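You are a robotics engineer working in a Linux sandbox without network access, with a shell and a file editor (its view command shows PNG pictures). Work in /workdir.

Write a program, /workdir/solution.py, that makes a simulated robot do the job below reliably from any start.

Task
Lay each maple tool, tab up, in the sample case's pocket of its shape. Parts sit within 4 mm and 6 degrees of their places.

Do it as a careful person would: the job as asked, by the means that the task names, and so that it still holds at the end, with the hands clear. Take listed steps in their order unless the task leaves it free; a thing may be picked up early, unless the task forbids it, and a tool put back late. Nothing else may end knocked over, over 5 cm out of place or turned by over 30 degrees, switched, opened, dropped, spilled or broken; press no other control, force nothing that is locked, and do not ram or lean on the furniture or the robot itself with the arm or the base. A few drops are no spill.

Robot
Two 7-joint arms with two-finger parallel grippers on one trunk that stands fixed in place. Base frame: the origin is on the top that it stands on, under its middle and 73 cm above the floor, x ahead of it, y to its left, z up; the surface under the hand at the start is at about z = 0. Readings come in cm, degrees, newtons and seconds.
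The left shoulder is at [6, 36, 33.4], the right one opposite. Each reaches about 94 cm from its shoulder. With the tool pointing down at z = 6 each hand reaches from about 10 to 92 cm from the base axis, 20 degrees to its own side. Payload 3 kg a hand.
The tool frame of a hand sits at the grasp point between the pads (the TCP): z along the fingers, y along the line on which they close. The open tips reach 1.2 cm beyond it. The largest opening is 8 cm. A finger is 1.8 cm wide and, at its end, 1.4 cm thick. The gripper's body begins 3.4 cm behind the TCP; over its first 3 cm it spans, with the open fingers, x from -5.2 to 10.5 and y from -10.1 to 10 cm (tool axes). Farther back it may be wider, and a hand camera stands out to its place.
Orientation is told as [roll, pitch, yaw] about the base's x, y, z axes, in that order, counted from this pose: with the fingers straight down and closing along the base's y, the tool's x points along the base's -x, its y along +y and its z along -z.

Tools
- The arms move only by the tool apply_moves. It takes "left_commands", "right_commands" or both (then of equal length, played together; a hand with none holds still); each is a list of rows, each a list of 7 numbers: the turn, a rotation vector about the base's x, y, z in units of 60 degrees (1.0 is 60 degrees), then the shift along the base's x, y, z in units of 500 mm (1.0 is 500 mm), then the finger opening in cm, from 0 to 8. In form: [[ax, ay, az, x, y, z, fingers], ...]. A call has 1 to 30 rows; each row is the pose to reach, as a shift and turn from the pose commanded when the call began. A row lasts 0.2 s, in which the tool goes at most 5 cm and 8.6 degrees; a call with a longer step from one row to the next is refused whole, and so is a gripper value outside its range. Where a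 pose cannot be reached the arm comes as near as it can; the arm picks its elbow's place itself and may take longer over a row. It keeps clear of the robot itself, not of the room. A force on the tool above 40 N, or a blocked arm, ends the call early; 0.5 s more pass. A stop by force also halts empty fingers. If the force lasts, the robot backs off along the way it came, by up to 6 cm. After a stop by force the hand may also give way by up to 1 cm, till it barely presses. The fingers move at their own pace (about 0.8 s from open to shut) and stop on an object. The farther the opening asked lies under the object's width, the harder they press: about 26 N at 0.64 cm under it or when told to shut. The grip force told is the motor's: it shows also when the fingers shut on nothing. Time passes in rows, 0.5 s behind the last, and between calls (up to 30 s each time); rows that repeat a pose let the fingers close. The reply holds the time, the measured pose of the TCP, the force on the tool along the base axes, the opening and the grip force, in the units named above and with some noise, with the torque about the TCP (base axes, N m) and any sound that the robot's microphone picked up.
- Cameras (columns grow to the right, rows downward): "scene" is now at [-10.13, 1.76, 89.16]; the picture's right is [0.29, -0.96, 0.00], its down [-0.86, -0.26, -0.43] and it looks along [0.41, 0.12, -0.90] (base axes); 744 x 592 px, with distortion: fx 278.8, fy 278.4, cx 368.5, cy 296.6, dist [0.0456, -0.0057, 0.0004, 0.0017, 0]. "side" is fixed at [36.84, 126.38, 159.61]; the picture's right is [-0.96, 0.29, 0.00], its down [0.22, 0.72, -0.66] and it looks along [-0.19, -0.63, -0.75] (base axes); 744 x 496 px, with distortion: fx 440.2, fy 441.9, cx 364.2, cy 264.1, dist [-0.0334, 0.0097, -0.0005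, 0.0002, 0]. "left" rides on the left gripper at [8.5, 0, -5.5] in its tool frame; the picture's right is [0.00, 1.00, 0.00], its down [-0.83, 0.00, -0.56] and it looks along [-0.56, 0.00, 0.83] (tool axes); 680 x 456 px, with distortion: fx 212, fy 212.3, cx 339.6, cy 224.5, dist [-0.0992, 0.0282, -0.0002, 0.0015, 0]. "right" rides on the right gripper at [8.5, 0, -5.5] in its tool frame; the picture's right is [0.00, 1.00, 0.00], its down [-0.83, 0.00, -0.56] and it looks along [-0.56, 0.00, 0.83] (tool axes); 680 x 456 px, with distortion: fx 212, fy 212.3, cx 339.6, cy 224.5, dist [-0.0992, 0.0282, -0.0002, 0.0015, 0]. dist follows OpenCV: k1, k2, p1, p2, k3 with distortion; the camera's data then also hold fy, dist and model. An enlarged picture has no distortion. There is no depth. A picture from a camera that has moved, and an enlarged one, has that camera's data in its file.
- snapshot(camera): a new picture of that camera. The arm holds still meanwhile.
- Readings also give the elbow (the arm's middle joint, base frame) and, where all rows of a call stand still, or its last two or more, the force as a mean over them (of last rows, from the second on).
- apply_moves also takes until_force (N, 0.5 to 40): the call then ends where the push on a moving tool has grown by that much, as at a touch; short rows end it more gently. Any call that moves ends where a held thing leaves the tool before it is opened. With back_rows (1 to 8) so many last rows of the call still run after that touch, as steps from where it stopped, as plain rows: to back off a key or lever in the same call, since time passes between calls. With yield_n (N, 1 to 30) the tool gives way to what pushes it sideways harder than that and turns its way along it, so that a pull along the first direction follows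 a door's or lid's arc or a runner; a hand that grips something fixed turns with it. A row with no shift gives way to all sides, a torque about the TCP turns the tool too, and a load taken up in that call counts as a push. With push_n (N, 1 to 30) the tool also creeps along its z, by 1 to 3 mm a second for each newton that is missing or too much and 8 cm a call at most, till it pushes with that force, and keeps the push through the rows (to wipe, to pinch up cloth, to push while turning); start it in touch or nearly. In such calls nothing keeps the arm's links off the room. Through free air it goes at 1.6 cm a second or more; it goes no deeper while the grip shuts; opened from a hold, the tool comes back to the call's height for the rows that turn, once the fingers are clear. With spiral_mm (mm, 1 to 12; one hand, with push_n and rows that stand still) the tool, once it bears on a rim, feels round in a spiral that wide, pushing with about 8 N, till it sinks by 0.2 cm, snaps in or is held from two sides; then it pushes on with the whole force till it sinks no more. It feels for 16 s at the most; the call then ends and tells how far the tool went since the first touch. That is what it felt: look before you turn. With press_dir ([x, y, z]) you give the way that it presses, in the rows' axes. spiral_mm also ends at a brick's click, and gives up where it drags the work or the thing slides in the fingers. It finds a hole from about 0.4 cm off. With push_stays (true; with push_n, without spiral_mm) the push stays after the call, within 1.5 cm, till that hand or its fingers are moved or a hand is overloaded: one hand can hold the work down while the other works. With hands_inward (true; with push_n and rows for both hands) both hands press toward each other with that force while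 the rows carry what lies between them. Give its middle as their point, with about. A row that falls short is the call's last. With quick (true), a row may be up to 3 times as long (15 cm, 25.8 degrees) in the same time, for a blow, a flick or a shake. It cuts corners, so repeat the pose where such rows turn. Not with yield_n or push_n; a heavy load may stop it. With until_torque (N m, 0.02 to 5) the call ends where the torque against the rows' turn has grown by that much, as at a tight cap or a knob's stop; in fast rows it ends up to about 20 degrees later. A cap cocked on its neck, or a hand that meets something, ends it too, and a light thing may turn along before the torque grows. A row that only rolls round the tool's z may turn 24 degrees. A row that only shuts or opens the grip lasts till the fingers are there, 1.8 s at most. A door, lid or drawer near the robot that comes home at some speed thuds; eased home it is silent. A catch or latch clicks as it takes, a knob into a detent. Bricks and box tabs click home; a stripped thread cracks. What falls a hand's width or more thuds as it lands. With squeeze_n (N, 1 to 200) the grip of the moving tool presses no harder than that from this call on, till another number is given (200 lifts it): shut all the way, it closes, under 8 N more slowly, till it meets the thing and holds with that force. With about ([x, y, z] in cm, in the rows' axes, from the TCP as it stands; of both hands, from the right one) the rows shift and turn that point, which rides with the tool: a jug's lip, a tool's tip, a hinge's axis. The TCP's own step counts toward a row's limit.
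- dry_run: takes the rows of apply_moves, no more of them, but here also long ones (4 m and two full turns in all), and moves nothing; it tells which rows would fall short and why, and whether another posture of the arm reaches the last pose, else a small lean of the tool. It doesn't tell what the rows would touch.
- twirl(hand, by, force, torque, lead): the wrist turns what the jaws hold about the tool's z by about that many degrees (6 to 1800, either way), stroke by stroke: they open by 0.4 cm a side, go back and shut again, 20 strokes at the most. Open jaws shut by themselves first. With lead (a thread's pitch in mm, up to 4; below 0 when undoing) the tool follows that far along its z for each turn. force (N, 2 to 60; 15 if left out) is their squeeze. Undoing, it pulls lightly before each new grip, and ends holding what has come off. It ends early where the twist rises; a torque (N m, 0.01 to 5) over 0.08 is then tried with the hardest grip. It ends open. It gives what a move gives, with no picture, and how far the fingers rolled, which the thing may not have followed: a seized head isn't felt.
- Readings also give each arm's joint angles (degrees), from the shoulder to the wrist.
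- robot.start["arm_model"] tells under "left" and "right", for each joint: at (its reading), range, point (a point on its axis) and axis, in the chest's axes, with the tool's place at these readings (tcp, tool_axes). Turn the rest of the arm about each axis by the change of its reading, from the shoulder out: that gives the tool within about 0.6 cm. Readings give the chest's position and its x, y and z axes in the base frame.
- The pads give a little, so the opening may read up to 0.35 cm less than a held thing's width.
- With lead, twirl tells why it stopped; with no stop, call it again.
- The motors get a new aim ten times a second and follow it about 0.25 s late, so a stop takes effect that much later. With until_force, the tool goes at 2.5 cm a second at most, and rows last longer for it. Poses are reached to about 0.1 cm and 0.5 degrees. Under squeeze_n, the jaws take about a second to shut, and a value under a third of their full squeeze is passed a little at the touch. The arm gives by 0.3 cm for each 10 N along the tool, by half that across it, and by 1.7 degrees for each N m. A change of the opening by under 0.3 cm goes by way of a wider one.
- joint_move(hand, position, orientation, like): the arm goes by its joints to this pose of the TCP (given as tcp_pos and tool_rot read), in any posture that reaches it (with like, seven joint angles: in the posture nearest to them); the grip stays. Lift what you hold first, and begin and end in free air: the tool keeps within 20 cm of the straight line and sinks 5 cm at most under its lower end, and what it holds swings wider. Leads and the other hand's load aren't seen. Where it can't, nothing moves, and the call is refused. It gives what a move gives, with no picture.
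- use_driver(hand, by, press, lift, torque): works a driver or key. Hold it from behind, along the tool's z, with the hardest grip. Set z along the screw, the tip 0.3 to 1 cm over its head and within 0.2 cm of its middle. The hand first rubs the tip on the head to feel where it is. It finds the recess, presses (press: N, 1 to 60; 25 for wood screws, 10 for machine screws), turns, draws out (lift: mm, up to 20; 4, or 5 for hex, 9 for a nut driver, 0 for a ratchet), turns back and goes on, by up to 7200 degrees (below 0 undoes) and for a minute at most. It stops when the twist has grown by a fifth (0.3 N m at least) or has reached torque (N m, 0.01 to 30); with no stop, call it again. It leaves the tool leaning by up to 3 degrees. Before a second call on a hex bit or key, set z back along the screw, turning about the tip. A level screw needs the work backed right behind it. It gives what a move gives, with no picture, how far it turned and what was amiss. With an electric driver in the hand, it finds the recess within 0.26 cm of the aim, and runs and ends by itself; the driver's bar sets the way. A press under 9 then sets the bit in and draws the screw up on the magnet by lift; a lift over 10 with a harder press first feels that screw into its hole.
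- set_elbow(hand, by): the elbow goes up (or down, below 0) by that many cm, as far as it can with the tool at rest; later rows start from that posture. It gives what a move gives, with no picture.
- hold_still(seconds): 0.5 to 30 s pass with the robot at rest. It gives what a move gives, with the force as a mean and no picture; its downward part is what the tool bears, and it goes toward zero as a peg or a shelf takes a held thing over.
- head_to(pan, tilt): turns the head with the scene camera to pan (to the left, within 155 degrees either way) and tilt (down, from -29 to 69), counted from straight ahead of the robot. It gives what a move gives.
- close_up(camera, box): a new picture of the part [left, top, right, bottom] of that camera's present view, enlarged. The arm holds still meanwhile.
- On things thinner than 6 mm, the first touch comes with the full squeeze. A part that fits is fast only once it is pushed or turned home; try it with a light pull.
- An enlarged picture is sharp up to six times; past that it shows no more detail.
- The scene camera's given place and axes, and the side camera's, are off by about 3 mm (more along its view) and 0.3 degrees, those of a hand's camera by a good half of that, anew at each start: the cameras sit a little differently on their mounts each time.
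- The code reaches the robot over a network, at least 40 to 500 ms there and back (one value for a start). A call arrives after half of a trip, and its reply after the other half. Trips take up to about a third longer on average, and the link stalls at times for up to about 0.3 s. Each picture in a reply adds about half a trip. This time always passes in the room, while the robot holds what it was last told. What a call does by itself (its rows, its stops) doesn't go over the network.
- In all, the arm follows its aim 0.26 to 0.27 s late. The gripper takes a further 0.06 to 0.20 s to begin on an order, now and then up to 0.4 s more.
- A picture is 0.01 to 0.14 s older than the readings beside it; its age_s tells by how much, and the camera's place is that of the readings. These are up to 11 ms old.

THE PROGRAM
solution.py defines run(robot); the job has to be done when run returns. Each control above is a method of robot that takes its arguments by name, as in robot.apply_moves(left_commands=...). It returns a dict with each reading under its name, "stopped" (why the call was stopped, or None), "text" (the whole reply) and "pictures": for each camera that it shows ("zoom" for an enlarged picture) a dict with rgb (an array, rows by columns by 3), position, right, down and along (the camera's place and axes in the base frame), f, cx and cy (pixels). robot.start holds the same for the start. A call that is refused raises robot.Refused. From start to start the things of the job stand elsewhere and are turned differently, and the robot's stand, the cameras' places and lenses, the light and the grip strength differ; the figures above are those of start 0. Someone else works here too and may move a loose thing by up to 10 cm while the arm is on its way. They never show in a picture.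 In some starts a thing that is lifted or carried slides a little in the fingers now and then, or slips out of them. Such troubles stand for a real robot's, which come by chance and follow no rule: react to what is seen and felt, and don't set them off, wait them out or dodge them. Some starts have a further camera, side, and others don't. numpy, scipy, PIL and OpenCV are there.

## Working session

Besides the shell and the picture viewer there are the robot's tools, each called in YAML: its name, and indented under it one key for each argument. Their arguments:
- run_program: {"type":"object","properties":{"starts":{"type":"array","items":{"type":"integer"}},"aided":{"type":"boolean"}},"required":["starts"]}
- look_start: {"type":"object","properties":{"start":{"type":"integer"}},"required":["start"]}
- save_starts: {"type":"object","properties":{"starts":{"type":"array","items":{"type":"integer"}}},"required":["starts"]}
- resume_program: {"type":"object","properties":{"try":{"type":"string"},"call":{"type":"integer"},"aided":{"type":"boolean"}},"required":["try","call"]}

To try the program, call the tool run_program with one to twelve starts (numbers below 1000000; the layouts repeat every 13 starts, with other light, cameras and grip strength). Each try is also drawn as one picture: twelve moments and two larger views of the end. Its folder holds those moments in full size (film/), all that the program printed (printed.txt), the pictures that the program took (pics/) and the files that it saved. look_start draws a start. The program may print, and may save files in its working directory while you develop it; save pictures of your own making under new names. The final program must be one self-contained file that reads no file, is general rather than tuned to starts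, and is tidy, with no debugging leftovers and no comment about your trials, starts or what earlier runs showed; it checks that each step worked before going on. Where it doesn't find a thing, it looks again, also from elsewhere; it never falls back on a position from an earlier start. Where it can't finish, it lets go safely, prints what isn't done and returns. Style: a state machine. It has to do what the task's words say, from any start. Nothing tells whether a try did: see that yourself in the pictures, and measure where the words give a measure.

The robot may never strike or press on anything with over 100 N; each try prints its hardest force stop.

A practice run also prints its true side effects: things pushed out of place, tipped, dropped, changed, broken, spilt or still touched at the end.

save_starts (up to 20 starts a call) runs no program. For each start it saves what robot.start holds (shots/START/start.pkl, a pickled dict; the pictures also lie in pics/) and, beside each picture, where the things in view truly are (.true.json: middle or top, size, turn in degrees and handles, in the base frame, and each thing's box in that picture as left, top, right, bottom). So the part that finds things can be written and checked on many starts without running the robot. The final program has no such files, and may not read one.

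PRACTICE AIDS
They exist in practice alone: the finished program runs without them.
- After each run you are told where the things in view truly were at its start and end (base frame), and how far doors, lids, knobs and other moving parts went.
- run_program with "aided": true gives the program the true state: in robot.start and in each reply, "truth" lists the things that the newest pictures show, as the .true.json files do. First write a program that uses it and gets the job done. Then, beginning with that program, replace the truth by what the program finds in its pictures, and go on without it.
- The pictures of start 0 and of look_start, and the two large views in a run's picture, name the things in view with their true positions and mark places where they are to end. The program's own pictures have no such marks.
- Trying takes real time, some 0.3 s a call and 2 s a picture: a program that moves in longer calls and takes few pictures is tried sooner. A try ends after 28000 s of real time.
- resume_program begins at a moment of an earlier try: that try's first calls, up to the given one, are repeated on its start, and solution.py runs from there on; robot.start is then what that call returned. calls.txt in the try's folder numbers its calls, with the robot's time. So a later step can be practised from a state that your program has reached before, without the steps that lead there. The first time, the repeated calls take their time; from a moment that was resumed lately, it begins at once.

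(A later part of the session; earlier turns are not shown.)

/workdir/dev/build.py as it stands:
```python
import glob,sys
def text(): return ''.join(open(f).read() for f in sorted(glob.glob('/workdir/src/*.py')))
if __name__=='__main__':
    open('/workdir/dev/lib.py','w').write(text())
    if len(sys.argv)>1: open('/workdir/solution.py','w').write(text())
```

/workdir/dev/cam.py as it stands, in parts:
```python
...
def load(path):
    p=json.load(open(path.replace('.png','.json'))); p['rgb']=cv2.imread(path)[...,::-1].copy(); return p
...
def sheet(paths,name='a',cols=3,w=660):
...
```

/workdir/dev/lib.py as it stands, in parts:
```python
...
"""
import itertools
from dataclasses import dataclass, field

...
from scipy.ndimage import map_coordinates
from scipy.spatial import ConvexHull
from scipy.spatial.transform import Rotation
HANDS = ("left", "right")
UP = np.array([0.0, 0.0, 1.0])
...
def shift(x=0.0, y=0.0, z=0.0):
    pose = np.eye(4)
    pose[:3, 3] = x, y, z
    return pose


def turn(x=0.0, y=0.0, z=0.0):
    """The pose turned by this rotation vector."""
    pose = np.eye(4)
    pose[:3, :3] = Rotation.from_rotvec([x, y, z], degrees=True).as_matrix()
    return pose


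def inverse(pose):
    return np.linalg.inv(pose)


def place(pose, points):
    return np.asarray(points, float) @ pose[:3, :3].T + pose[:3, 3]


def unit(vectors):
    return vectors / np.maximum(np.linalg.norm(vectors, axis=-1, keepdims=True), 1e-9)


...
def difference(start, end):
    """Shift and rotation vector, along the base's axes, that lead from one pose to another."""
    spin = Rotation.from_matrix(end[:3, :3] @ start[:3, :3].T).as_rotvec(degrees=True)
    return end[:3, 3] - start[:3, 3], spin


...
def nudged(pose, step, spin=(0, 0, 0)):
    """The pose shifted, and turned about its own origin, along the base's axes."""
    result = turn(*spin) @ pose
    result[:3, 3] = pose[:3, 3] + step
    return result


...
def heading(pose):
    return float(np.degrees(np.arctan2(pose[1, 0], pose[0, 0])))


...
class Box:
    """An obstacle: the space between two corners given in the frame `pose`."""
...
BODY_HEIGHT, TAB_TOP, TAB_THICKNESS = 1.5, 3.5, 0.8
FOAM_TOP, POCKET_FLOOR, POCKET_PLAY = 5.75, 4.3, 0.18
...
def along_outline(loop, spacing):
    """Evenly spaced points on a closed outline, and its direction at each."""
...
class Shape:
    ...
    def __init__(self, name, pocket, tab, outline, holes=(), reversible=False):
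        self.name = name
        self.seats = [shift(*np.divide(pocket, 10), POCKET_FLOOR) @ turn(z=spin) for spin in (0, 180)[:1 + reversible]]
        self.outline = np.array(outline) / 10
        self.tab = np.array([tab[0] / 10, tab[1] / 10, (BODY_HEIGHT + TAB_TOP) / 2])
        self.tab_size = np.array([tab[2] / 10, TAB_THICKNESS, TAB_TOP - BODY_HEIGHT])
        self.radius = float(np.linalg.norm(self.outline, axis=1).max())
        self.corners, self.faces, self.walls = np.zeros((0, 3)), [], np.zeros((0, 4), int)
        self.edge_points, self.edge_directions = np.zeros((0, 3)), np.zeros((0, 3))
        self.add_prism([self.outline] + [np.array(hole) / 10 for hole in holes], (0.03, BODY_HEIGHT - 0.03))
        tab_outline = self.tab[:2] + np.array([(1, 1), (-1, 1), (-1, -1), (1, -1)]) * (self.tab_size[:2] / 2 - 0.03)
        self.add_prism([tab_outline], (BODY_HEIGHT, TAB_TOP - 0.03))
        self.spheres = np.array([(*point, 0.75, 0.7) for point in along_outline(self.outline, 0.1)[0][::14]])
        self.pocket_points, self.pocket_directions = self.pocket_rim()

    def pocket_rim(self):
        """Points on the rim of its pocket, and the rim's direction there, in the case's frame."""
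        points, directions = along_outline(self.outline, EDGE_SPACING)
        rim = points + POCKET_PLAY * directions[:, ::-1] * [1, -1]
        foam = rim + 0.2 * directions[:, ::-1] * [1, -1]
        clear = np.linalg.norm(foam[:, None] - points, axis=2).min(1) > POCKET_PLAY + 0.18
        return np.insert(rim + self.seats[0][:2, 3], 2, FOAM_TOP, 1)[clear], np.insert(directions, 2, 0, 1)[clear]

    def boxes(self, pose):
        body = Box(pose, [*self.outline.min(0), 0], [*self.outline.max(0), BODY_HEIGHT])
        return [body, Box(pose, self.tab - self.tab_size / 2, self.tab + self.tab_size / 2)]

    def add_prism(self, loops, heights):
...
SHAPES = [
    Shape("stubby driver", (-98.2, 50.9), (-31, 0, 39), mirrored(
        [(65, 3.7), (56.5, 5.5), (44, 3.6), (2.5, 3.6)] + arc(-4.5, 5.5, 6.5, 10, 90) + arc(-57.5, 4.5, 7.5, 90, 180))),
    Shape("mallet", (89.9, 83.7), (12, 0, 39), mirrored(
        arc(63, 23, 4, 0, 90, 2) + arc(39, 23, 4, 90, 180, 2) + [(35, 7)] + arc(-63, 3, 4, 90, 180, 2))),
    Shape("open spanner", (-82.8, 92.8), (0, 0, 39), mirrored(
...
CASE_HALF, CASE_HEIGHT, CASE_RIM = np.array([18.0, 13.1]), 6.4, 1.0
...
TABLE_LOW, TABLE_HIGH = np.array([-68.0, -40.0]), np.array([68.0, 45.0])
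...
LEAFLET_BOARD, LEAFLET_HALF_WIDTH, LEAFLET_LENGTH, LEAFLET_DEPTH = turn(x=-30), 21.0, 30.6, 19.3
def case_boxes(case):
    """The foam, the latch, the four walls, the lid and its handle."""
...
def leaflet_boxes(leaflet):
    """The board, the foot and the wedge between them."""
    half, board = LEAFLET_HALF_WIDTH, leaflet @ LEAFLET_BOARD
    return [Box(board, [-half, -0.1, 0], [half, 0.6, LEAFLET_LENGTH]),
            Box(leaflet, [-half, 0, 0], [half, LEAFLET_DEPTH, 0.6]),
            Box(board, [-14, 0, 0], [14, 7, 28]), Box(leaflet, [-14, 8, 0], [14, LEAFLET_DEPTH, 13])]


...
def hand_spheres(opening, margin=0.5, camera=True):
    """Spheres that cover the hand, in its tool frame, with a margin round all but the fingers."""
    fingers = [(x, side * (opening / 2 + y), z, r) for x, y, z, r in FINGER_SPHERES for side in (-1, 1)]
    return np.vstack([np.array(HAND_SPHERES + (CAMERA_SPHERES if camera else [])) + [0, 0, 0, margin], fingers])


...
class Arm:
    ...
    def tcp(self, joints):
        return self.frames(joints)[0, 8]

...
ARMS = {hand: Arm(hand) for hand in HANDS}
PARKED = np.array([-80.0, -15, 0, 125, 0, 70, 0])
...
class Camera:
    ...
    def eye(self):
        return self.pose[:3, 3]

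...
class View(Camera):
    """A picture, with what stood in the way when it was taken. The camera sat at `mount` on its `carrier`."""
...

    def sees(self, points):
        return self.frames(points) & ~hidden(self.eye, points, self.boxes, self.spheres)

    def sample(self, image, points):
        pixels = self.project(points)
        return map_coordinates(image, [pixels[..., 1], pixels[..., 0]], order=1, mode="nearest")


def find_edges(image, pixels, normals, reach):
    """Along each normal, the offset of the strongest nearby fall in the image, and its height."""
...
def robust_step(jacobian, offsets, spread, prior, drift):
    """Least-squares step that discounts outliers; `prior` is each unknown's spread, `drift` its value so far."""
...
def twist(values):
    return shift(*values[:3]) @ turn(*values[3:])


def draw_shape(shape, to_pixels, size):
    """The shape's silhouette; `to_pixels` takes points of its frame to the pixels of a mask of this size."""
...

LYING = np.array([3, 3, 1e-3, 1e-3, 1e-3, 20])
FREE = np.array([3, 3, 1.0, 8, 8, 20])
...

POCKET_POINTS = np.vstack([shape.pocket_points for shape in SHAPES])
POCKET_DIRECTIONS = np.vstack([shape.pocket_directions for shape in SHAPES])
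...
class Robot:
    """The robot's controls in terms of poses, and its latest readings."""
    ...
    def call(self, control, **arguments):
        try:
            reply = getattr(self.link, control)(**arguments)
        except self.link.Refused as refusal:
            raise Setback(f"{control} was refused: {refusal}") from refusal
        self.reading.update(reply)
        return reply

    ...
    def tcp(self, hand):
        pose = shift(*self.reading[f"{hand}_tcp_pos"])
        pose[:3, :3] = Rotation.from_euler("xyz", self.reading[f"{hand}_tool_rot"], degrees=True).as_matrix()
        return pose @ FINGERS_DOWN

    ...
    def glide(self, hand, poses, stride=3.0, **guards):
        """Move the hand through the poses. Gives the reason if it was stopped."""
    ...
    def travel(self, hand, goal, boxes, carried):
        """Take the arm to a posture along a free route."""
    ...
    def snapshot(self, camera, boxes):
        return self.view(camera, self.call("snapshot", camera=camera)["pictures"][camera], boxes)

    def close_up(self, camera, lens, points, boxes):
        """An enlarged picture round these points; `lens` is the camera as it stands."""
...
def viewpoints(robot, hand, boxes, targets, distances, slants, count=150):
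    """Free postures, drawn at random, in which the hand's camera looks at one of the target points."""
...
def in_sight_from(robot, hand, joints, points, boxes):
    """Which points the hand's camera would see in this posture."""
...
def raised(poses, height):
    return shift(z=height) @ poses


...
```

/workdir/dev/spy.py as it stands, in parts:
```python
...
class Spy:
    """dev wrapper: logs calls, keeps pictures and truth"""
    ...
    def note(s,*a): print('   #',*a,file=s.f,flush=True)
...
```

```bash
cd /workdir/dev; cat > ../solution.py <<'E'
import sys,pickle,time; sys.path.insert(0,'/workdir/dev')
from lib import *
from spy import Spy
np.set_printoptions(precision=2,suppress=True,linewidth=150)
def tpose(t): return shift(*t['centre'][:2])@turn(z=t['yaw'])
def run(link):
    link=Spy(link);R=Robot(link);T=link.T;out=[];rng=R.rng
    orig=R.view
    def view(camera,picture,boxes):
        v=orig(camera,picture,boxes);out.append(dict(tag=tag,hand=camera,pic={k:x for k,x in picture.items()},carrier=v.carrier,mount=v.mount,spheres=v.spheres,truth=dict(T)));return v
    R.view=view
    unknown=[Box(np.eye(4),[25,-80,0],[90,80,33]),Box(np.eye(4),[70,-300,0],[90,300,200]),Box(np.eye(4),[-20,-90,0],[80,90,8])]
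    for h in HANDS:
        p=R.tcp(h);up=raised(p,max(38-p[2,3],0))
        link.note(R.glide(h,[up,nudged(up,[min(48-p[0,3],0),0,0])]))
    for h in sorted(HANDS,key=lambda h:ARMS[h].mirror*R.tcp(h)[1,3]): R.travel(h,PARKED,unknown,hand_spheres(8))
    R.call('head_to',pan=0,tilt=62)
    tag='scene';sv=R.snapshot('scene',[])
    case=tpose(T['sample case']);leaf=tpose(T['leaflet'])@shift(0,-9.65)
    fixed=case_boxes(case)+leaflet_boxes(leaf)+[Box(case,[-300,TABLE_HIGH[1],0],[300,60,200]),Box(np.eye(4),[-20,-90,0],[80,90,3.5])]
    tag='case';R.close_up('scene',sv,place(case,[[x,y,6] for x in(-21,21) for y in (-16,16)]),[])
    tag='leaf';R.close_up('scene',sv,place(leaf@LEAFLET_BOARD,[[x,0,z] for x in(-25,25) for z in (-4,34)]),[])
    tag='tile'
    for x in (-44,0,44):
        for y in (-18,16): R.close_up('scene',sv,place(case,[[x+a,y+b,0] for a in(-28,28) for b in (-23,23)]),[])
    for h in HANDS:
        tag='hand'
        s=-1 if h=='left' else 1
        for tg,d in (([0,0,6],(18,26)),([8*s,24,0],(22,40)),([40*s,10,0],(25,40))):
            pts=place(case,[[tg[0]+a,tg[1]+b,tg[2]+.5] for a in(-12,-6,0,6,12) for b in (-6,0,6)])
            J,eff=viewpoints(R,h,fixed,pts,d,(0,45),300)
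            if not len(J): continue
            sc=[in_sight_from(R,h,j,pts,fixed[:-1]).sum()-e for j,e in zip(J[:40],eff)]
            try: R.travel(h,J[np.argmax(sc)],fixed,hand_spheres(8));R.snapshot(h,[])
            except Setback as e: link.note(e)
        R.travel(h,PARKED,fixed,hand_spheres(8))
    pickle.dump(out,open('out.pkl','wb'))
E
```

```text
(no output)
```

run_program:
  starts: [0,1,2,3,5,6]
  aided: true

```text
start 0: the program ran to its end; ended at 69 s after 41 calls; force stops 0; side effects: none; picture: runs/011_start0/film.png
truly, at the start (base frame, cm): maple open spanner middle [27.8, -21.0, 1.8], turned 85.0 degrees; maple mallet middle [12.0, 51.7, 1.8], turned -26.0 degrees; maple stubby driver middle [16.8, -25.0, 1.8], turned -55.0 degrees; maple tape measure middle [13.4, 61.1, 1.8], turned 9.0 degrees; maple pliers middle [34.1, -5.5, 1.8], turned -24.0 degrees; maple ring spanner middle [32.1, 45.6, 1.8], turned 144.0 degrees; maple plumb bob middle [35.8, 65.6, 1.8], turned 19.0 degrees; maple dusting brush middle [15.1, 6.5, 1.8], turned 72.0 degrees; maple magnifier middle [38.5, -26.1, 1.8], turned 52.0 degrees; maple clamp middle [32.0, 74.8, 1.8], turned 57.0 degrees; maple try square middle [50.9, 47.0, 1.8], turned 78.0 degrees; maple angle key middle [45.2, -6.2, 1.8], turned -67.0 degrees; maple pocket level middle [43.0, 52.5, 1.8], turned 70.0 degrees; sample case lid middle [51.9, 20.0, 18.5], turned to 102.0 degrees (shut 0.0, open 102.0); sample case middle [32.5, 20.0, 3.2], turned -90.0 degrees; sample case latch middle [17.9, 20.0, 3.7], turned to 125.0 degrees (shut 0.0, open 125.0)
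truly, at the end (base frame, cm): maple open spanner middle [27.8, -21.0, 1.8], turned 85.0 degrees; maple mallet middle [12.0, 51.7, 1.8], turned -26.0 degrees; maple stubby driver middle [16.8, -25.0, 1.8], turned -55.0 degrees; maple tape measure middle [13.4, 61.1, 1.8], turned 9.0 degrees; maple pliers middle [34.1, -5.5, 1.8], turned -24.0 degrees; maple ring spanner middle [32.1, 45.6, 1.8], turned 144.0 degrees; maple plumb bob middle [35.8, 65.6, 1.8], turned 19.0 degrees; maple dusting brush middle [15.1, 6.5, 1.8], turned 72.0 degrees; maple magnifier middle [38.5, -26.1, 1.8], turned 52.0 degrees; maple clamp middle [32.0, 74.8, 1.8], turned 57.0 degrees; maple try square middle [50.9, 47.0, 1.8], turned 78.0 degrees; maple angle key middle [45.2, -6.2, 1.8], turned -67.0 degrees; maple pocket level middle [43.0, 52.5, 1.8], turned 70.0 degrees
truly, parts that move: sample case lid turns from 0 (shut) to 102 (open) degrees: 102 at the start, 102 to 102 on the way, 102 at the end; sample case latch turns from 0 (shut) to 125 (open) degrees: 125 at the start, 125 to 125 on the way, 125 at the end

start 1: the program ran to its end; ended at 80 s after 43 calls; force stops 0; side effects: none; picture: runs/011_start1/film.png
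truly, at the start (base frame, cm): maple open spanner middle [21.9, -36.6, 1.8], turned 150.0 degrees; maple mallet middle [4.6, 20.1, 1.8], turned -108.0 degrees; maple stubby driver middle [11.6, -50.9, 1.8], turned -120.0 degrees; maple tape measure middle [18.7, 29.6, 1.8], turned 45.0 degrees; maple pliers middle [35.6, -40.7, 1.8], turned -93.0 degrees; maple ring spanner middle [19.5, 16.9, 1.8], turned -31.0 degrees; maple plumb bob middle [35.0, 33.4, 1.8], turned 85.0 degrees; maple dusting brush middle [52.8, -25.3, 1.8], turned -55.0 degrees; maple magnifier middle [36.8, -59.6, 1.8], turned -59.0 degrees; maple clamp middle [14.2, -3.1, 1.8], turned 96.0 degrees; maple try square middle [41.9, 14.9, 1.8], turned -80.0 degrees; maple angle key middle [24.1, -51.1, 1.8], turned -123.0 degrees; maple pocket level middle [59.0, -4.4, 1.8], turned -92.0 degrees; sample case lid middle [51.9, -10.0, 18.5], turned to 102.0 degrees (shut 0.0, open 102.0); leaflet middle [64.4, -53.7, 13.3], turned -93.0 degrees; sample case middle [32.5, -10.0, 3.2], turned -90.0 degrees
truly, at the end (base frame, cm): maple open spanner middle [21.9, -36.6, 1.8], turned 150.0 degrees; maple mallet middle [4.6, 20.1, 1.8], turned -108.0 degrees; maple stubby driver middle [11.6, -50.9, 1.8], turned -120.0 degrees; maple tape measure middle [18.7, 29.6, 1.8], turned 45.0 degrees; maple pliers middle [35.6, -40.7, 1.8], turned -93.0 degrees; maple ring spanner middle [19.5, 16.9, 1.8], turned -31.0 degrees; maple plumb bob middle [35.0, 33.4, 1.8], turned 85.0 degrees; maple dusting brush middle [52.8, -25.3, 1.8], turned -55.0 degrees; maple magnifier middle [36.8, -59.6, 1.8], turned -59.0 degrees; maple clamp middle [14.2, -3.1, 1.8], turned 96.0 degrees; maple try square middle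 [41.9, 14.9, 1.8], turned -80.0 degrees; maple angle key middle [24.1, -51.1, 1.8], turned -123.0 degrees; maple pocket level middle [59.0, -4.4, 1.8], turned -92.0 degrees
truly, parts that move: sample case lid turns from 0 (shut) to 102 (open) degrees: 102 at the start, 102 to 102 on the way, 102 at the end; sample case latch turns from 0 (shut) to 125 (open) degrees: 125 at the start, 125 to 125 on the way, 125 at the end

start 2: the program ran to its end; ended at 68 s after 46 calls; force stops 0; side effects: none; picture: runs/011_start2/film.png
truly, at the start (base frame, cm): maple open spanner middle [17.8, -24.1, 1.8], turned -106.0 degrees; maple mallet middle [24.6, 49.4, 1.8], turned 70.0 degrees; maple stubby driver middle [33.4, -11.3, 1.8], turned 74.0 degrees; maple tape measure middle [27.9, 66.4, 1.8], turned -59.0 degrees; maple pliers middle [43.6, -6.3, 1.8], turned -74.0 degrees; maple ring spanner middle [8.5, 13.9, 1.8], turned 87.0 degrees; maple plumb bob middle [55.5, 62.8, 1.8], turned -108.0 degrees; maple dusting brush middle [41.0, -22.6, 1.8], turned -13.0 degrees; maple magnifier middle [30.0, -29.2, 1.8], turned 4.0 degrees; maple clamp middle [40.1, 57.5, 1.8], turned 6.0 degrees; maple try square middle [47.4, 47.2, 1.8], turned -98.0 degrees; maple angle key middle [9.7, -9.3, 1.8], turned 69.0 degrees; maple pocket level middle [39.4, 71.6, 1.8], turned 141.0 degrees; sample case lid middle [51.9, 20.0, 18.5], turned to 102.0 degrees (shut 0.0, open 102.0); sample case middle [32.5, 20.0, 3.2], turned -90.0 degrees; leaflet middle [64.3, -22.1, 13.3], turned -89.0 degrees
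truly, at the end (base frame, cm): maple open spanner middle [17.8, -24.1, 1.8], turned -106.0 degrees; maple mallet middle [24.6, 49.4, 1.8], turned 70.0 degrees; maple stubby driver middle [33.4, -11.3, 1.8], turned 74.0 degrees; maple tape measure middle [27.9, 66.4, 1.8], turned -59.0 degrees; maple pliers middle [43.6, -6.3, 1.8], turned -74.0 degrees; maple ring spanner middle [8.5, 13.9, 1.8], turned 87.0 degrees; maple plumb bob middle [55.5, 62.8, 1.8], turned -108.0 degrees; maple dusting brush middle [41.0, -22.6, 1.8], turned -13.0 degrees; maple magnifier middle [30.0, -29.2, 1.8], turned 4.0 degrees; maple clamp middle [40.1, 57.5, 1.8], turned 6.0 degrees; maple try square middle [47.4, 47.2, 1.8], turned -98.0 degrees; maple angle key middle [9.7, -9.3, 1.8], turned 69.0 degrees; maple pocket level middle [39.4, 71.6, 1.8], turned 141.0 degrees
truly, parts that move: sample case lid turns from 0 (shut) to 102 (open) degrees: 102 at the start, 102 to 102 on the way, 102 at the end; sample case latch turns from 0 (shut) to 125 (open) degrees: 125 at the start, 125 to 125 on the way, 125 at the end

start 3: the program ran to its end; ended at 60 s after 45 calls; force stops 0; side effects: none; picture: runs/011_start3/film.png
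truly, at the start (base frame, cm): maple open spanner middle [4.4, -15.3, 1.8], turned 4.0 degrees; maple mallet middle [8.1, 21.0, 1.8], turned -116.0 degrees; maple stubby driver middle [24.1, -20.3, 1.8], turned 72.0 degrees; maple tape measure middle [36.5, 36.4, 1.8], turned 21.0 degrees; maple pliers middle [45.3, -14.4, 1.8], turned -3.0 degrees; maple ring spanner middle [34.1, 47.2, 1.8], turned 88.0 degrees; maple plumb bob middle [43.3, 54.5, 1.8], turned 76.0 degrees; maple dusting brush middle [37.3, -22.8, 1.8], turned 0.0 degrees; maple magnifier middle [39.4, -44.5, 1.8], turned -72.0 degrees; maple clamp middle [25.9, 62.9, 1.8], turned -103.0 degrees; maple try square middle [20.4, 51.3, 1.8], turned 58.0 degrees; maple angle key middle [28.8, -34.6, 1.8], turned -10.0 degrees; maple pocket level middle [57.8, 28.9, 1.8], turned 107.0 degrees; sample case lid middle [51.9, 10.0, 18.5], turned to 102.0 degrees (shut 0.0, open 102.0); sample case middle [32.5, 10.0, 3.2], turned -90.0 degrees; sample case latch middle [17.9, 10.0, 3.7], turned to 125.0 degrees (shut 0.0, open 125.0)
truly, at the end (base frame, cm): maple open spanner middle [4.4, -15.3, 1.8], turned 4.0 degrees; maple mallet middle [8.1, 21.0, 1.8], turned -116.0 degrees; maple stubby driver middle [24.1, -20.3, 1.8], turned 72.0 degrees; maple tape measure middle [36.5, 36.4, 1.8], turned 21.0 degrees; maple pliers middle [45.3, -14.4, 1.8], turned -3.0 degrees; maple ring spanner middle [34.1, 47.2, 1.8], turned 88.0 degrees; maple plumb bob middle [43.3, 54.5, 1.8], turned 76.0 degrees; maple dusting brush middle [37.3, -22.8, 1.8], turned 0.0 degrees; maple magnifier middle [39.4, -44.5, 1.8], turned -72.0 degrees; maple clamp middle [25.9, 62.9, 1.8], turned -103.0 degrees; maple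 try square middle [20.4, 51.3, 1.8], turned 58.0 degrees; maple angle key middle [28.8, -34.6, 1.8], turned -10.0 degrees; maple pocket level middle [57.8, 28.9, 1.8], turned 107.0 degrees
truly, parts that move: sample case lid turns from 0 (shut) to 102 (open) degrees: 102 at the start, 102 to 102 on the way, 102 at the end; sample case latch turns from 0 (shut) to 125 (open) degrees: 125 at the start, 125 to 125 on the way, 125 at the end

start 5: the program ran to its end; ended at 77 s after 47 calls; force stops 0; side effects: none; picture: runs/011_start5/film.png
truly, at the start (base frame, cm): maple open spanner middle [24.5, -34.5, 1.8], turned 113.0 degrees; maple mallet middle [5.3, 22.1, 1.8], turned -143.0 degrees; maple stubby driver middle [33.2, -35.1, 1.8], turned -101.0 degrees; maple tape measure middle [26.3, 48.3, 1.8], turned -117.0 degrees; maple pliers middle [33.0, -52.6, 1.8], turned -32.0 degrees; maple ring spanner middle [52.6, 18.1, 1.8], turned 176.0 degrees; maple plumb bob middle [23.0, 34.1, 1.8], turned 173.0 degrees; maple dusting brush middle [1.9, -20.4, 1.8], turned 139.0 degrees; maple magnifier middle [8.9, -60.2, 1.8], turned 179.0 degrees; maple clamp middle [34.7, 38.2, 1.8], turned -86.0 degrees; maple try square middle [31.1, 23.3, 1.8], turned -89.0 degrees; maple angle key middle [20.0, -53.1, 1.8], turned 108.0 degrees; maple pocket level middle [53.4, 26.8, 1.8], turned -110.0 degrees; sample case lid middle [46.9, -5.0, 18.5], turned to 102.0 degrees (shut 0.0, open 102.0); sample case middle [27.5, -5.0, 3.2], turned -90.0 degrees
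truly, at the end (base frame, cm): maple open spanner middle [24.5, -34.5, 1.8], turned 113.0 degrees; maple mallet middle [5.3, 22.1, 1.8], turned -143.0 degrees; maple stubby driver middle [33.2, -35.1, 1.8], turned -101.0 degrees; maple tape measure middle [26.3, 48.3, 1.8], turned -117.0 degrees; maple pliers middle [33.0, -52.6, 1.8], turned -32.0 degrees; maple ring spanner middle [52.6, 18.1, 1.8], turned 176.0 degrees; maple plumb bob middle [23.0, 34.1, 1.8], turned 173.0 degrees; maple dusting brush middle [1.9, -20.4, 1.8], turned 139.0 degrees; maple magnifier middle [8.9, -60.2, 1.8], turned 179.0 degrees; maple clamp middle [34.7, 38.2, 1.8], turned -86.0 degrees; maple try square middle [31.1, 23.3, 1.8], turned -89.0 degrees; maple angle key middle [20.0, -53.1, 1.8], turned 108.0 degrees; maple pocket level middle [53.4, 26.8, 1.8], turned -110.0 degrees
truly, parts that move: sample case lid turns from 0 (shut) to 102 (open) degrees: 102 at the start, 102 to 102 on the way, 102 at the end; sample case latch turns from 0 (shut) to 125 (open) degrees: 125 at the start, 125 to 125 on the way, 125 at the end

start 6: the program ran to its end; ended at 61 s after 44 calls; force stops 0; side effects: none; picture: runs/011_start6/film.png
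truly, at the start (base frame, cm): maple open spanner middle [33.3, -73.1, 1.8], turned 153.0 degrees; maple mallet middle [12.2, -15.9, 1.8], turned 110.0 degrees; maple stubby driver middle [9.6, -55.3, 1.8], turned -123.0 degrees; maple tape measure middle [15.1, 23.4, 1.8], turned 30.0 degrees; maple pliers middle [25.3, -49.5, 1.8], turned -63.0 degrees; maple ring spanner middle [36.1, 7.6, 1.8], turned 119.0 degrees; maple plumb bob middle [38.3, 27.0, 1.8], turned 111.0 degrees; maple dusting brush middle [46.1, -45.1, 1.8], turned 145.0 degrees; maple magnifier middle [36.6, -56.7, 1.8], turned 2.0 degrees; maple clamp middle [12.9, 13.8, 1.8], turned -2.0 degrees; maple try square middle [52.6, 4.9, 1.8], turned 12.0 degrees; maple angle key middle [28.1, -64.1, 1.8], turned -174.0 degrees; maple pocket level middle [50.1, 18.7, 1.8], turned -71.0 degrees; sample case lid middle [51.9, -20.0, 18.5], turned to 102.0 degrees (shut 0.0, open 102.0); leaflet middle [65.1, -58.6, 13.3], turned -90.0 degrees; sample case middle [32.5, -20.0, 3.2], turned -90.0 degrees
truly, at the end (base frame, cm): maple open spanner middle [33.3, -73.1, 1.8], turned 153.0 degrees; maple mallet middle [12.2, -15.9, 1.8], turned 110.0 degrees; maple stubby driver middle [9.6, -55.3, 1.8], turned -123.0 degrees; maple tape measure middle [15.1, 23.4, 1.8], turned 30.0 degrees; maple pliers middle [25.3, -49.5, 1.8], turned -63.0 degrees; maple ring spanner middle [36.1, 7.6, 1.8], turned 119.0 degrees; maple plumb bob middle [38.3, 27.0, 1.8], turned 111.0 degrees; maple dusting brush middle [46.1, -45.1, 1.8], turned 145.0 degrees; maple magnifier middle [36.6, -56.7, 1.8], turned 2.0 degrees; maple clamp middle [12.9, 13.8, 1.8], turned -2.0 degrees; maple try square middle [52.6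, 4.9, 1.8], turned 12.0 degrees; maple angle key middle [28.1, -64.1, 1.8], turned -174.0 degrees; maple pocket level middle [50.1, 18.7, 1.8], turned -71.0 degrees; red tape gun middle [25.0, 98.4, 2.9], turned 10.0 degrees
truly, parts that move: sample case lid turns from 0 (shut) to 102 (open) degrees: 102 at the start, 102 to 102 on the way, 102 at the end; sample case latch turns from 0 (shut) to 125 (open) degrees: 125 at the start, 125 to 125 on the way, 125 at the end
```

```bash
cd /workdir/dev; ls -l --time-style=full-iso ../runs/011_*/out.pkl; grep -h -i 'refused\|#' ../runs/011_*/log.txt | grep -v '# None' | cut -c1-250; python - <<'E'
from cam import *
ims=[]
for s in (0,1,5):
    o=pickle.load(open(f'../runs/011_start{s}/out.pkl','rb'));print([(x['tag'],x['pic']['rgb'].shape,round(x['pic']['f'])) for x in o])
    ims+=[o[i]['pic']['rgb'] for i in (0,2,4)]
sheet(ims,'a',3,640)
E
```

```text
-rw-r--r-- 1 agent agent 17569550 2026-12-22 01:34:19.789800455 +0000 ../runs/011_start0/out.pkl
-rw-r--r-- 1 agent agent 17568874 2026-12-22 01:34:28.325800816 +0000 ../runs/011_start1/out.pkl
-rw-r--r-- 1 agent agent 17569082 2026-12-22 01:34:37.107621560 +0000 ../runs/011_start2/out.pkl
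-rw-r--r-- 1 agent agent 17569041 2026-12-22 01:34:16.113800300 +0000 ../runs/011_start3/out.pkl
-rw-r--r-- 1 agent agent 17569067 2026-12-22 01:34:43.597821942 +0000 ../runs/011_start5/out.pkl
-rw-r--r-- 1 agent agent 17571190 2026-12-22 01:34:15.569800277 +0000 ../runs/011_start6/out.pkl
[('scene', (592, 744, 3), 279), ('case', (590, 744, 3), 1511), ('leaf', (590, 744, 3), 1328), ('tile', (590, 744, 3), 876), ('tile', (590, 744, 3), 1081), ('tile', (590, 744, 3), 1041), ('tile', (590, 744, 3), 1258), ('tile', (590, 744, 3), 1034), ('tile', (590, 744, 3), 1248), ('hand', (456, 680, 3), 212), ('hand', (456, 680, 3), 212), ('hand', (456, 680, 3), 212), ('hand', (456, 680, 3), 212), ('hand', (456, 680, 3), 212), ('hand', (456, 680, 3), 212)]
[('scene', (592, 744, 3), 270), ('case', (590, 744, 3), 1504), ('leaf', (590, 744, 3), 1145), ('tile', (590, 744, 3), 1008), ('tile', (590, 744, 3), 1218), ('tile', (590, 744, 3), 1041), ('tile', (590, 744, 3), 1258), ('tile', (590, 744, 3), 905), ('tile', (590, 744, 3), 1120), ('hand', (456, 680, 3), 212), ('hand', (456, 680, 3), 212), ('hand', (456, 680, 3), 212), ('hand', (456, 680, 3), 212), ('hand', (456, 680, 3), 212), ('hand', (456, 680, 3), 212)]
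[('scene', (592, 744, 3), 316), ('case', (590, 744, 3), 1470), ('leaf', (590, 744, 3), 1171), ('tile', (590, 744, 3), 951), ('tile', (590, 744, 3), 1167), ('tile', (590, 744, 3), 1007), ('tile', (590, 744, 3), 1228), ('tile', (590, 744, 3), 896), ('tile', (590, 744, 3), 1107), ('hand', (456, 680, 3), 212), ('hand', (456, 680, 3), 212), ('hand', (456, 680, 3), 212), ('hand', (456, 680, 3), 212), ('hand', (456, 680, 3), 212), ('hand', (456, 680, 3), 212)]
```

View /workdir/v/a.png

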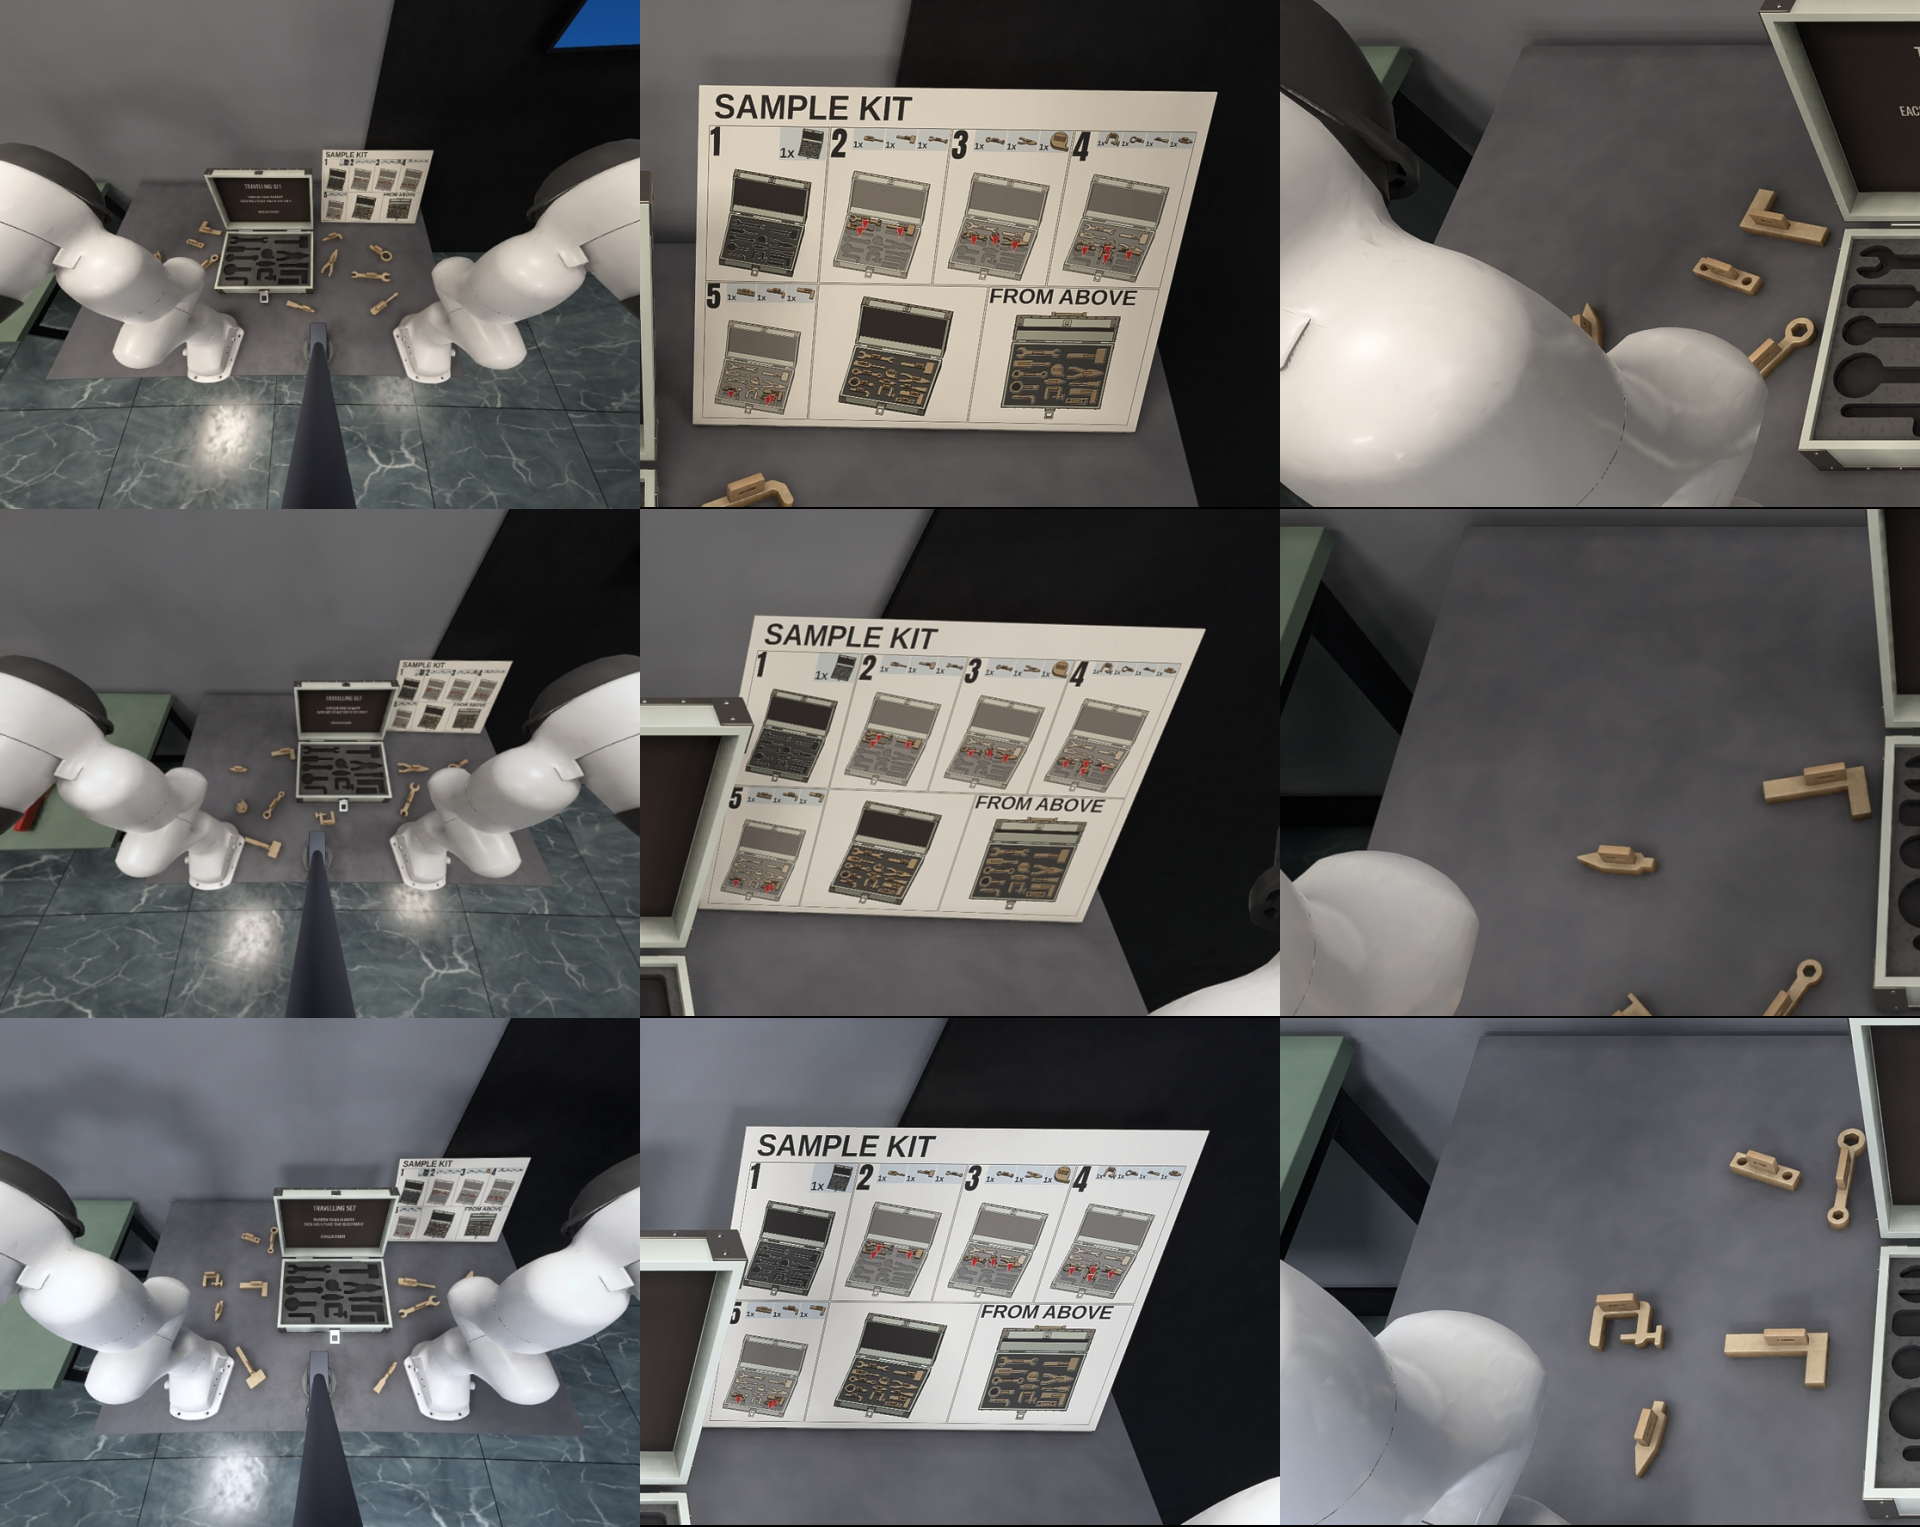

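```bash
cd /workdir/dev; python - <<'E'
p='/workdir/src/30_vision.py';s=open(p).read()
i=s.index("POCKET_POINTS = ")
s=s[:i]+'''POCKET_RIMS = np.vstack([shape.pocket_rim() for shape in SHAPES])
LEAFLET_RIM = leaflet_rim()
ROUGH, FIXED = np.array([2, 2, 0.05, 1e-3, 1e-3, 5]), np.full(6, 1e-3)
MOUNT_SPREAD = np.array([0.3, 0.3, 0.4, 0.3, 0.3, 0.3])


def fit_rim(views, rim, pose, spread=ROUGH, mount_spread=FIXED, reaches=(0.7, 0.45, 0.3, 0.2)):
    """Move a thing, and the one camera of the views on its mount, until the light falls off across its rim.

    Each row of `rim` is a point and the rim's direction there, with the dark side to its left.
    Gives the thing's pose, the camera's mount and the share of the rim in sight that agrees."""
    values, mount = np.zeros(12), views[0].mount

    def project(view, guess, points):
        shifted = view.pose @ inverse(view.carrier @ mount @ twist(guess[6:]))
        return view.project(place(shifted @ pose @ twist(guess[:6]), points))

    for reach in reaches:
        jacobians, offsets, count, hits = [], [], 0, 0
        for view in views:
            placed = place(pose @ twist(values[:6]), rim[:, :3])
            seen = view.sees(placed + 0.1 * UP)
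            points, directions = rim[seen, :3], rim[seen, 3:]
            pixels = project(view, values, points)
            darkward = unit(project(view, values, points + 0.05 * directions) - pixels)[:, ::-1] * [1, -1]
            scale = np.median(view.scale(placed[seen])) if seen.any() else 1.0
            offset, strength = find_edges(view.light, pixels, darkward, reach * scale)
            found = strength > 0.08
            count += len(found)
            hits += np.sum(found & (np.abs(offset) < 0.7 + 0.06 * scale))
            moved = [project(view, values + 0.01 * e, points) for e in np.eye(12)]
            jacobians.append(((moved - pixels) * darkward).sum(-1).T[found] / 0.01 / scale)
            offsets.append(offset[found] / scale)
        prior = np.r_[spread, mount_spread] / 4
        values += robust_step(np.vstack(jacobians), np.concatenate(offsets), reach / 3, prior, values)
    return pose @ twist(values[:6]), mount @ twist(values[6:]), hits / max(count, 100)


def level_grid(middle, half, step):
    """A level square of points whose columns run along x and whose rows run along y."""
    rows, columns = np.mgrid[-half:half + 1, -half:half + 1]
    return middle + np.dstack([columns, rows, 0 * rows]) * step


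def spot_case(view, filled):
    """The pose at which the case's pattern matches the picture best; `filled` are the shapes that lie in it."""
    def detail(image):
        return cv2.GaussianBlur(image, (0, 0), 0.8) - cv2.GaussianBlur(image, (0, 0), 4)

    step, half = 0.4, 56
    grid = level_grid(np.array([35, 0, FOAM_TOP + 0.3]), 170, step)
    picture = detail(view.sample(view.light, grid))
    corners = np.array([(1, 1), (-1, 1), (-1, -1), (1, -1)])
    areas = [(corners * CASE_HALF, 1.5), (corners * (CASE_HALF - CASE_RIM), 0)] + [
        (shape.outline + shape.seats[0][:2, 3], 0.6 if shape in filled else -0.6) for shape in SHAPES]
    found = []
    for yaw in range(0, 360, 3):
        pattern = np.zeros((2 * half + 1,) * 2, np.float32)
        for outline, shade in areas:
            pixels = outline @ turn(z=yaw)[:2, :2].T / step + half
            cv2.fillPoly(pattern, [np.round(pixels * 16).astype(np.int32)], shade, cv2.LINE_8, 4)
        _, score, _, (column, row) = cv2.minMaxLoc(cv2.matchTemplate(picture, detail(pattern), cv2.TM_CCOEFF_NORMED))
        found.append((score, yaw, *grid[row + half, column + half, :2]))
    _, yaw, x, y = max(found)
    return shift(x, y) @ turn(z=yaw)


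def spot_leaflet(view, case):
    """The pose on the table at which the leaflet's board stands out best from its surroundings."""
    points, directions = np.hsplit(LEAFLET_RIM[::8], 2)
    outward = np.cross(LEAFLET_BOARD[:3, :3] @ [0, -1, 0], directions)
    spots = place(case, np.mgrid[-66:66:1.5, -10:36:1.5, 0:1].reshape(3, -1).T)
    found = []
    for yaw in heading(case) + np.arange(-40, 41, 5):
        inside, outside = (view.sample(view.light, spots[:, None] + place(turn(z=yaw), points + side * outward))
                           for side in (-0.7, 1.5))
        scores = np.clip(inside - outside, -0.6, 0.6).mean(1)
        found.append((scores.max(), yaw, *spots[scores.argmax(), :2]))
    _, yaw, x, y = max(found)
    return shift(x, y) @ turn(z=yaw)


def wood_patches(view, ground):
    """Patches of wood that nothing in the view's boxes accounts for, as points where they hide the ground."""
    rows, columns = np.nonzero(view.wood[::2, ::2] > 0.6)
    if not len(rows):
        return []
    points = ground(view, 2 * np.c_[columns, rows])
    kept = np.isfinite(points[:, 2])
    kept[kept] = view.sees(points[kept] + 0.2 * UP)
    mask = np.zeros(view.wood[::2, ::2].shape, np.uint8)
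    mask[rows[kept], columns[kept]] = 1
    labels = cv2.connectedComponents(cv2.morphologyEx(mask, cv2.MORPH_OPEN, np.ones((2, 2))))[1][rows, columns] * kept
    areas = np.bincount(labels[kept], (2 / view.scale(points[kept])) ** 2, 1)
    return [points[labels == label] for label in np.argsort(-areas) if label and areas[label] > 1.5]


def likely_poses(view, patch, shapes, rests, count=6):
    """The shapes and poses whose silhouettes cover a patch of wood best."""
    step, half = 0.25, 44
    middle = np.r_[(patch[:, :2].min(0) + patch[:, :2].max(0)) / 2, np.median(patch[:, 2])]
    grid = level_grid(middle, half + 28, step)
    seen = view.sees(grid.reshape(-1, 3) + 0.2 * UP).reshape(grid.shape[:2])
    near = cKDTree(patch[:, :2]).query(grid[..., :2])[0] < 0.8
    evidence = np.float32(np.minimum(2 * view.sample(view.wood, grid) - 1, near) * seen)

    def to_pixels(points):
        rays = points + middle - view.eye
        flat = view.eye + rays * (middle[2] - view.eye[2]) / np.minimum(rays[:, 2:], -0.1)
        return np.clip((flat - middle)[:, :2] / step + half, -999, 999)

    found = []
    for shape in shapes:
        for rest in rests(shape):
            poses, scores = [], []
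            for pose in YAWS @ rest:
                mask = draw_shape(shape, lambda points: to_pixels(place(pose, points)), (2 * half + 1,) * 2)
                _, score, _, (column, row) = cv2.minMaxLoc(cv2.matchTemplate(evidence, np.float32(mask), cv2.TM_CCORR))
                poses.append(shift(*grid[row + half, column + half]) @ pose)
                scores.append(score)
            peaks = (scores >= np.roll(scores, 1)) & (scores > np.roll(scores, -1))
            found += [(scores[index], shape, poses[index]) for index in np.flatnonzero(peaks)]
    return [entry[1:] for entry in sorted(found, key=lambda entry: -entry[0])[:count]]
'''
s=s.replace('''    def sees(self, points):
''','''    def among(self, boxes):
        """The same picture, with these boxes standing in it."""
        view = copy.copy(self)
        view.boxes = boxes
        return view

    def sees(self, points):
''')
s=s.replace("LYING = np.array","YAWS = np.array([turn(z=yaw) for yaw in np.arange(0, 360, 7.5)])\nLYING = np.array")
open(p,'w').write(s)
p='/workdir/src/00_head.py';s=open(p).read()
s=s.replace("import itertools\n","import copy\nimport itertools\n").replace("import ConvexHull","import ConvexHull, cKDTree")
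open(p,'w').write(s)
p='/workdir/src/10_shapes.py';s=open(p).read()
s=s.replace("        self.pocket_points, self.pocket_directions = self.pocket_rim()\n","")
s=s.replace("        return np.insert(rim + self.seats[0][:2, 3], 2, FOAM_TOP, 1)[clear], np.insert(directions, 2, 0, 1)[clear]",
"        return np.c_[np.insert(rim + self.seats[0][:2, 3], 2, FOAM_TOP, 1), np.insert(directions, 2, 0, 1)][clear]")
s=s.replace('''    def boxes(self, pose):
        body = Box(pose, [*self.outline.min(0), 0], [*self.outline.max(0), BODY_HEIGHT])
        return [body, Box(pose, self.tab - self.tab_size / 2, self.tab + self.tab_size / 2)]
''','''    def boxes(self, pose, margin=0.0):
        spans = [(np.r_[self.outline.min(0), 0], np.r_[self.outline.max(0), BODY_HEIGHT]),
                 (self.tab - self.tab_size / 2, self.tab + self.tab_size / 2)]
        return [Box(pose, low - margin, high + margin) for low, high in spans]
''')
s+='''

def leaflet_rim():
    """Points on the rim of the leaflet's board, and the rim's direction there."""
    half, length = LEAFLET_HALF_WIDTH, LEAFLET_LENGTH
    outline = along_outline(np.array([(-half, 0.2), (-half, length), (half, length), (half, 0.2)]), 0.4)
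    return np.hstack([place(LEAFLET_BOARD, np.insert(part, 1, 0, 1)) for part in outline])
'''
open(p,'w').write(s)
E
python build.py; cat > tper.py <<'E'
from cam import *
from lib import *
import time,sys
np.set_printoptions(precision=2,suppress=True,linewidth=150)
S={s.name:s for s in SHAPES}
def tpose(t): return shift(*t['centre'][:2])@turn(z=t['yaw'])
def V(o,boxes=()): return View(o['pic'],o['carrier'],o['mount'],boxes,o['spheres'])
def err(a,b): d,r=difference(b,a);return np.r_[d,r[2]]
if __name__=='__main__':
  for s in (0,1,2,3,5,6):
    out=pickle.load(open(f'../runs/011_start{s}/out.pkl','rb'));T=out[-1]['truth']
    tc=tpose(T['sample case']);tl=tpose(T['leaflet'])@shift(0,-9.65)
    t0=time.time();c=spot_case(V(out[0]),[]);t1=time.time()
    c2,_,a=fit_rim([V(out[1])],POCKET_RIMS,c)
    _,m,a2=fit_rim([V(out[1])],POCKET_RIMS,tc,FIXED,MOUNT_SPREAD*4,(1,.7,.45,.3,.2))
    t2=time.time();l=spot_leaflet(V(out[0]),c2);t3=time.time()
    l2,_,al=fit_rim([V(out[2],case_boxes(c2))],LEAFLET_RIM,l,ROUGH*3,reaches=(2.5,1.5,.8,.4))
    out[2]['mount']=m
    l3,_,al3=fit_rim([V(out[2],case_boxes(tc))],LEAFLET_RIM,l,ROUGH*3,reaches=(2.5,1.5,.8,.4))
    print(s,'case',err(c,tc),err(c2,tc),round(a,2),round(a2,2),round(t1-t0,1),'leaf',err(l,tl),err(l2,tl),round(al,2),err(l3,tl),round(al3,2),round(t3-t2,1),T['leaflet']['centre'][:2],T['leaflet']['yaw'])
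E
python tper.py
```

```text
0 case [ 0.1 -0.4  0.  -0. ] [ 0.12 -0.53 -0.09  0.08] 0.97 1.0 0.5 leaf [ 0.02 -0.07  0.    1.08] [-0.04 -0.41 -0.13 -0.39] 0.46 [-0.09  0.08 -0.08 -0.7 ] 0.66 0.5 [63.8, -22.6] -91.0
1 case [-0.3  0.   0.  -0. ] [-0.24 -0.07 -0.   -0.04] 1.0 1.0 0.3 leaf [ 0.46 -0.39  0.    2.96] [-0.16 -0.34 -0.18  0.21] 0.7 [ 0.11 -0.36 -0.18  0.39] 0.8 0.4 [64.4, -53.7] -93.0
2 case [ 0.9 -0.4  0.  -0. ] [ 0.71 -0.47  0.05 -0.07] 1.0 1.0 0.2 leaf [ 1.51 -0.23  0.   -1.07] [ 0.78 -0.5   0.06 -0.46] 0.39 [-0.06  0.13 -0.04 -0.54] 0.62 0.4 [64.3, -22.1] -89.0
3 case [ 0.5  0.   0.  -0. ] [ 0.26 -0.11  0.08  0.01] 0.99 1.0 0.2 leaf [ 1.02 -0.    0.    0.01] [ 0.54 -0.47 -0.09 -0.38] 0.94 [-0.04 -0.1  -0.15 -0.35] 0.55 0.4 [65.9, -24.6] -90.0
5 case [-0.1 -0.6  0.  -0. ] [-0.06 -0.44 -0.02  0.17] 1.0 1.0 0.2 leaf [-0.08 -0.83  0.    1.17] [-0.   -0.58 -0.17  0.25] 0.67 [-0.05 -0.2  -0.16  0.04] 0.76 0.4 [61.8, -48.2] -91.0
6 case [-0.7  0.   0.  -0. ] [-0.8  -0.09  0.02  0.04] 1.0 1.0 0.2 leaf [-0.72 -0.47  0.    0.04] [-0.73 -0.43 -0.16  0.46] 0.93 [ 0.08 -0.41 -0.18  0.41] 0.71 0.4 [65.1, -58.6] -90.0
```

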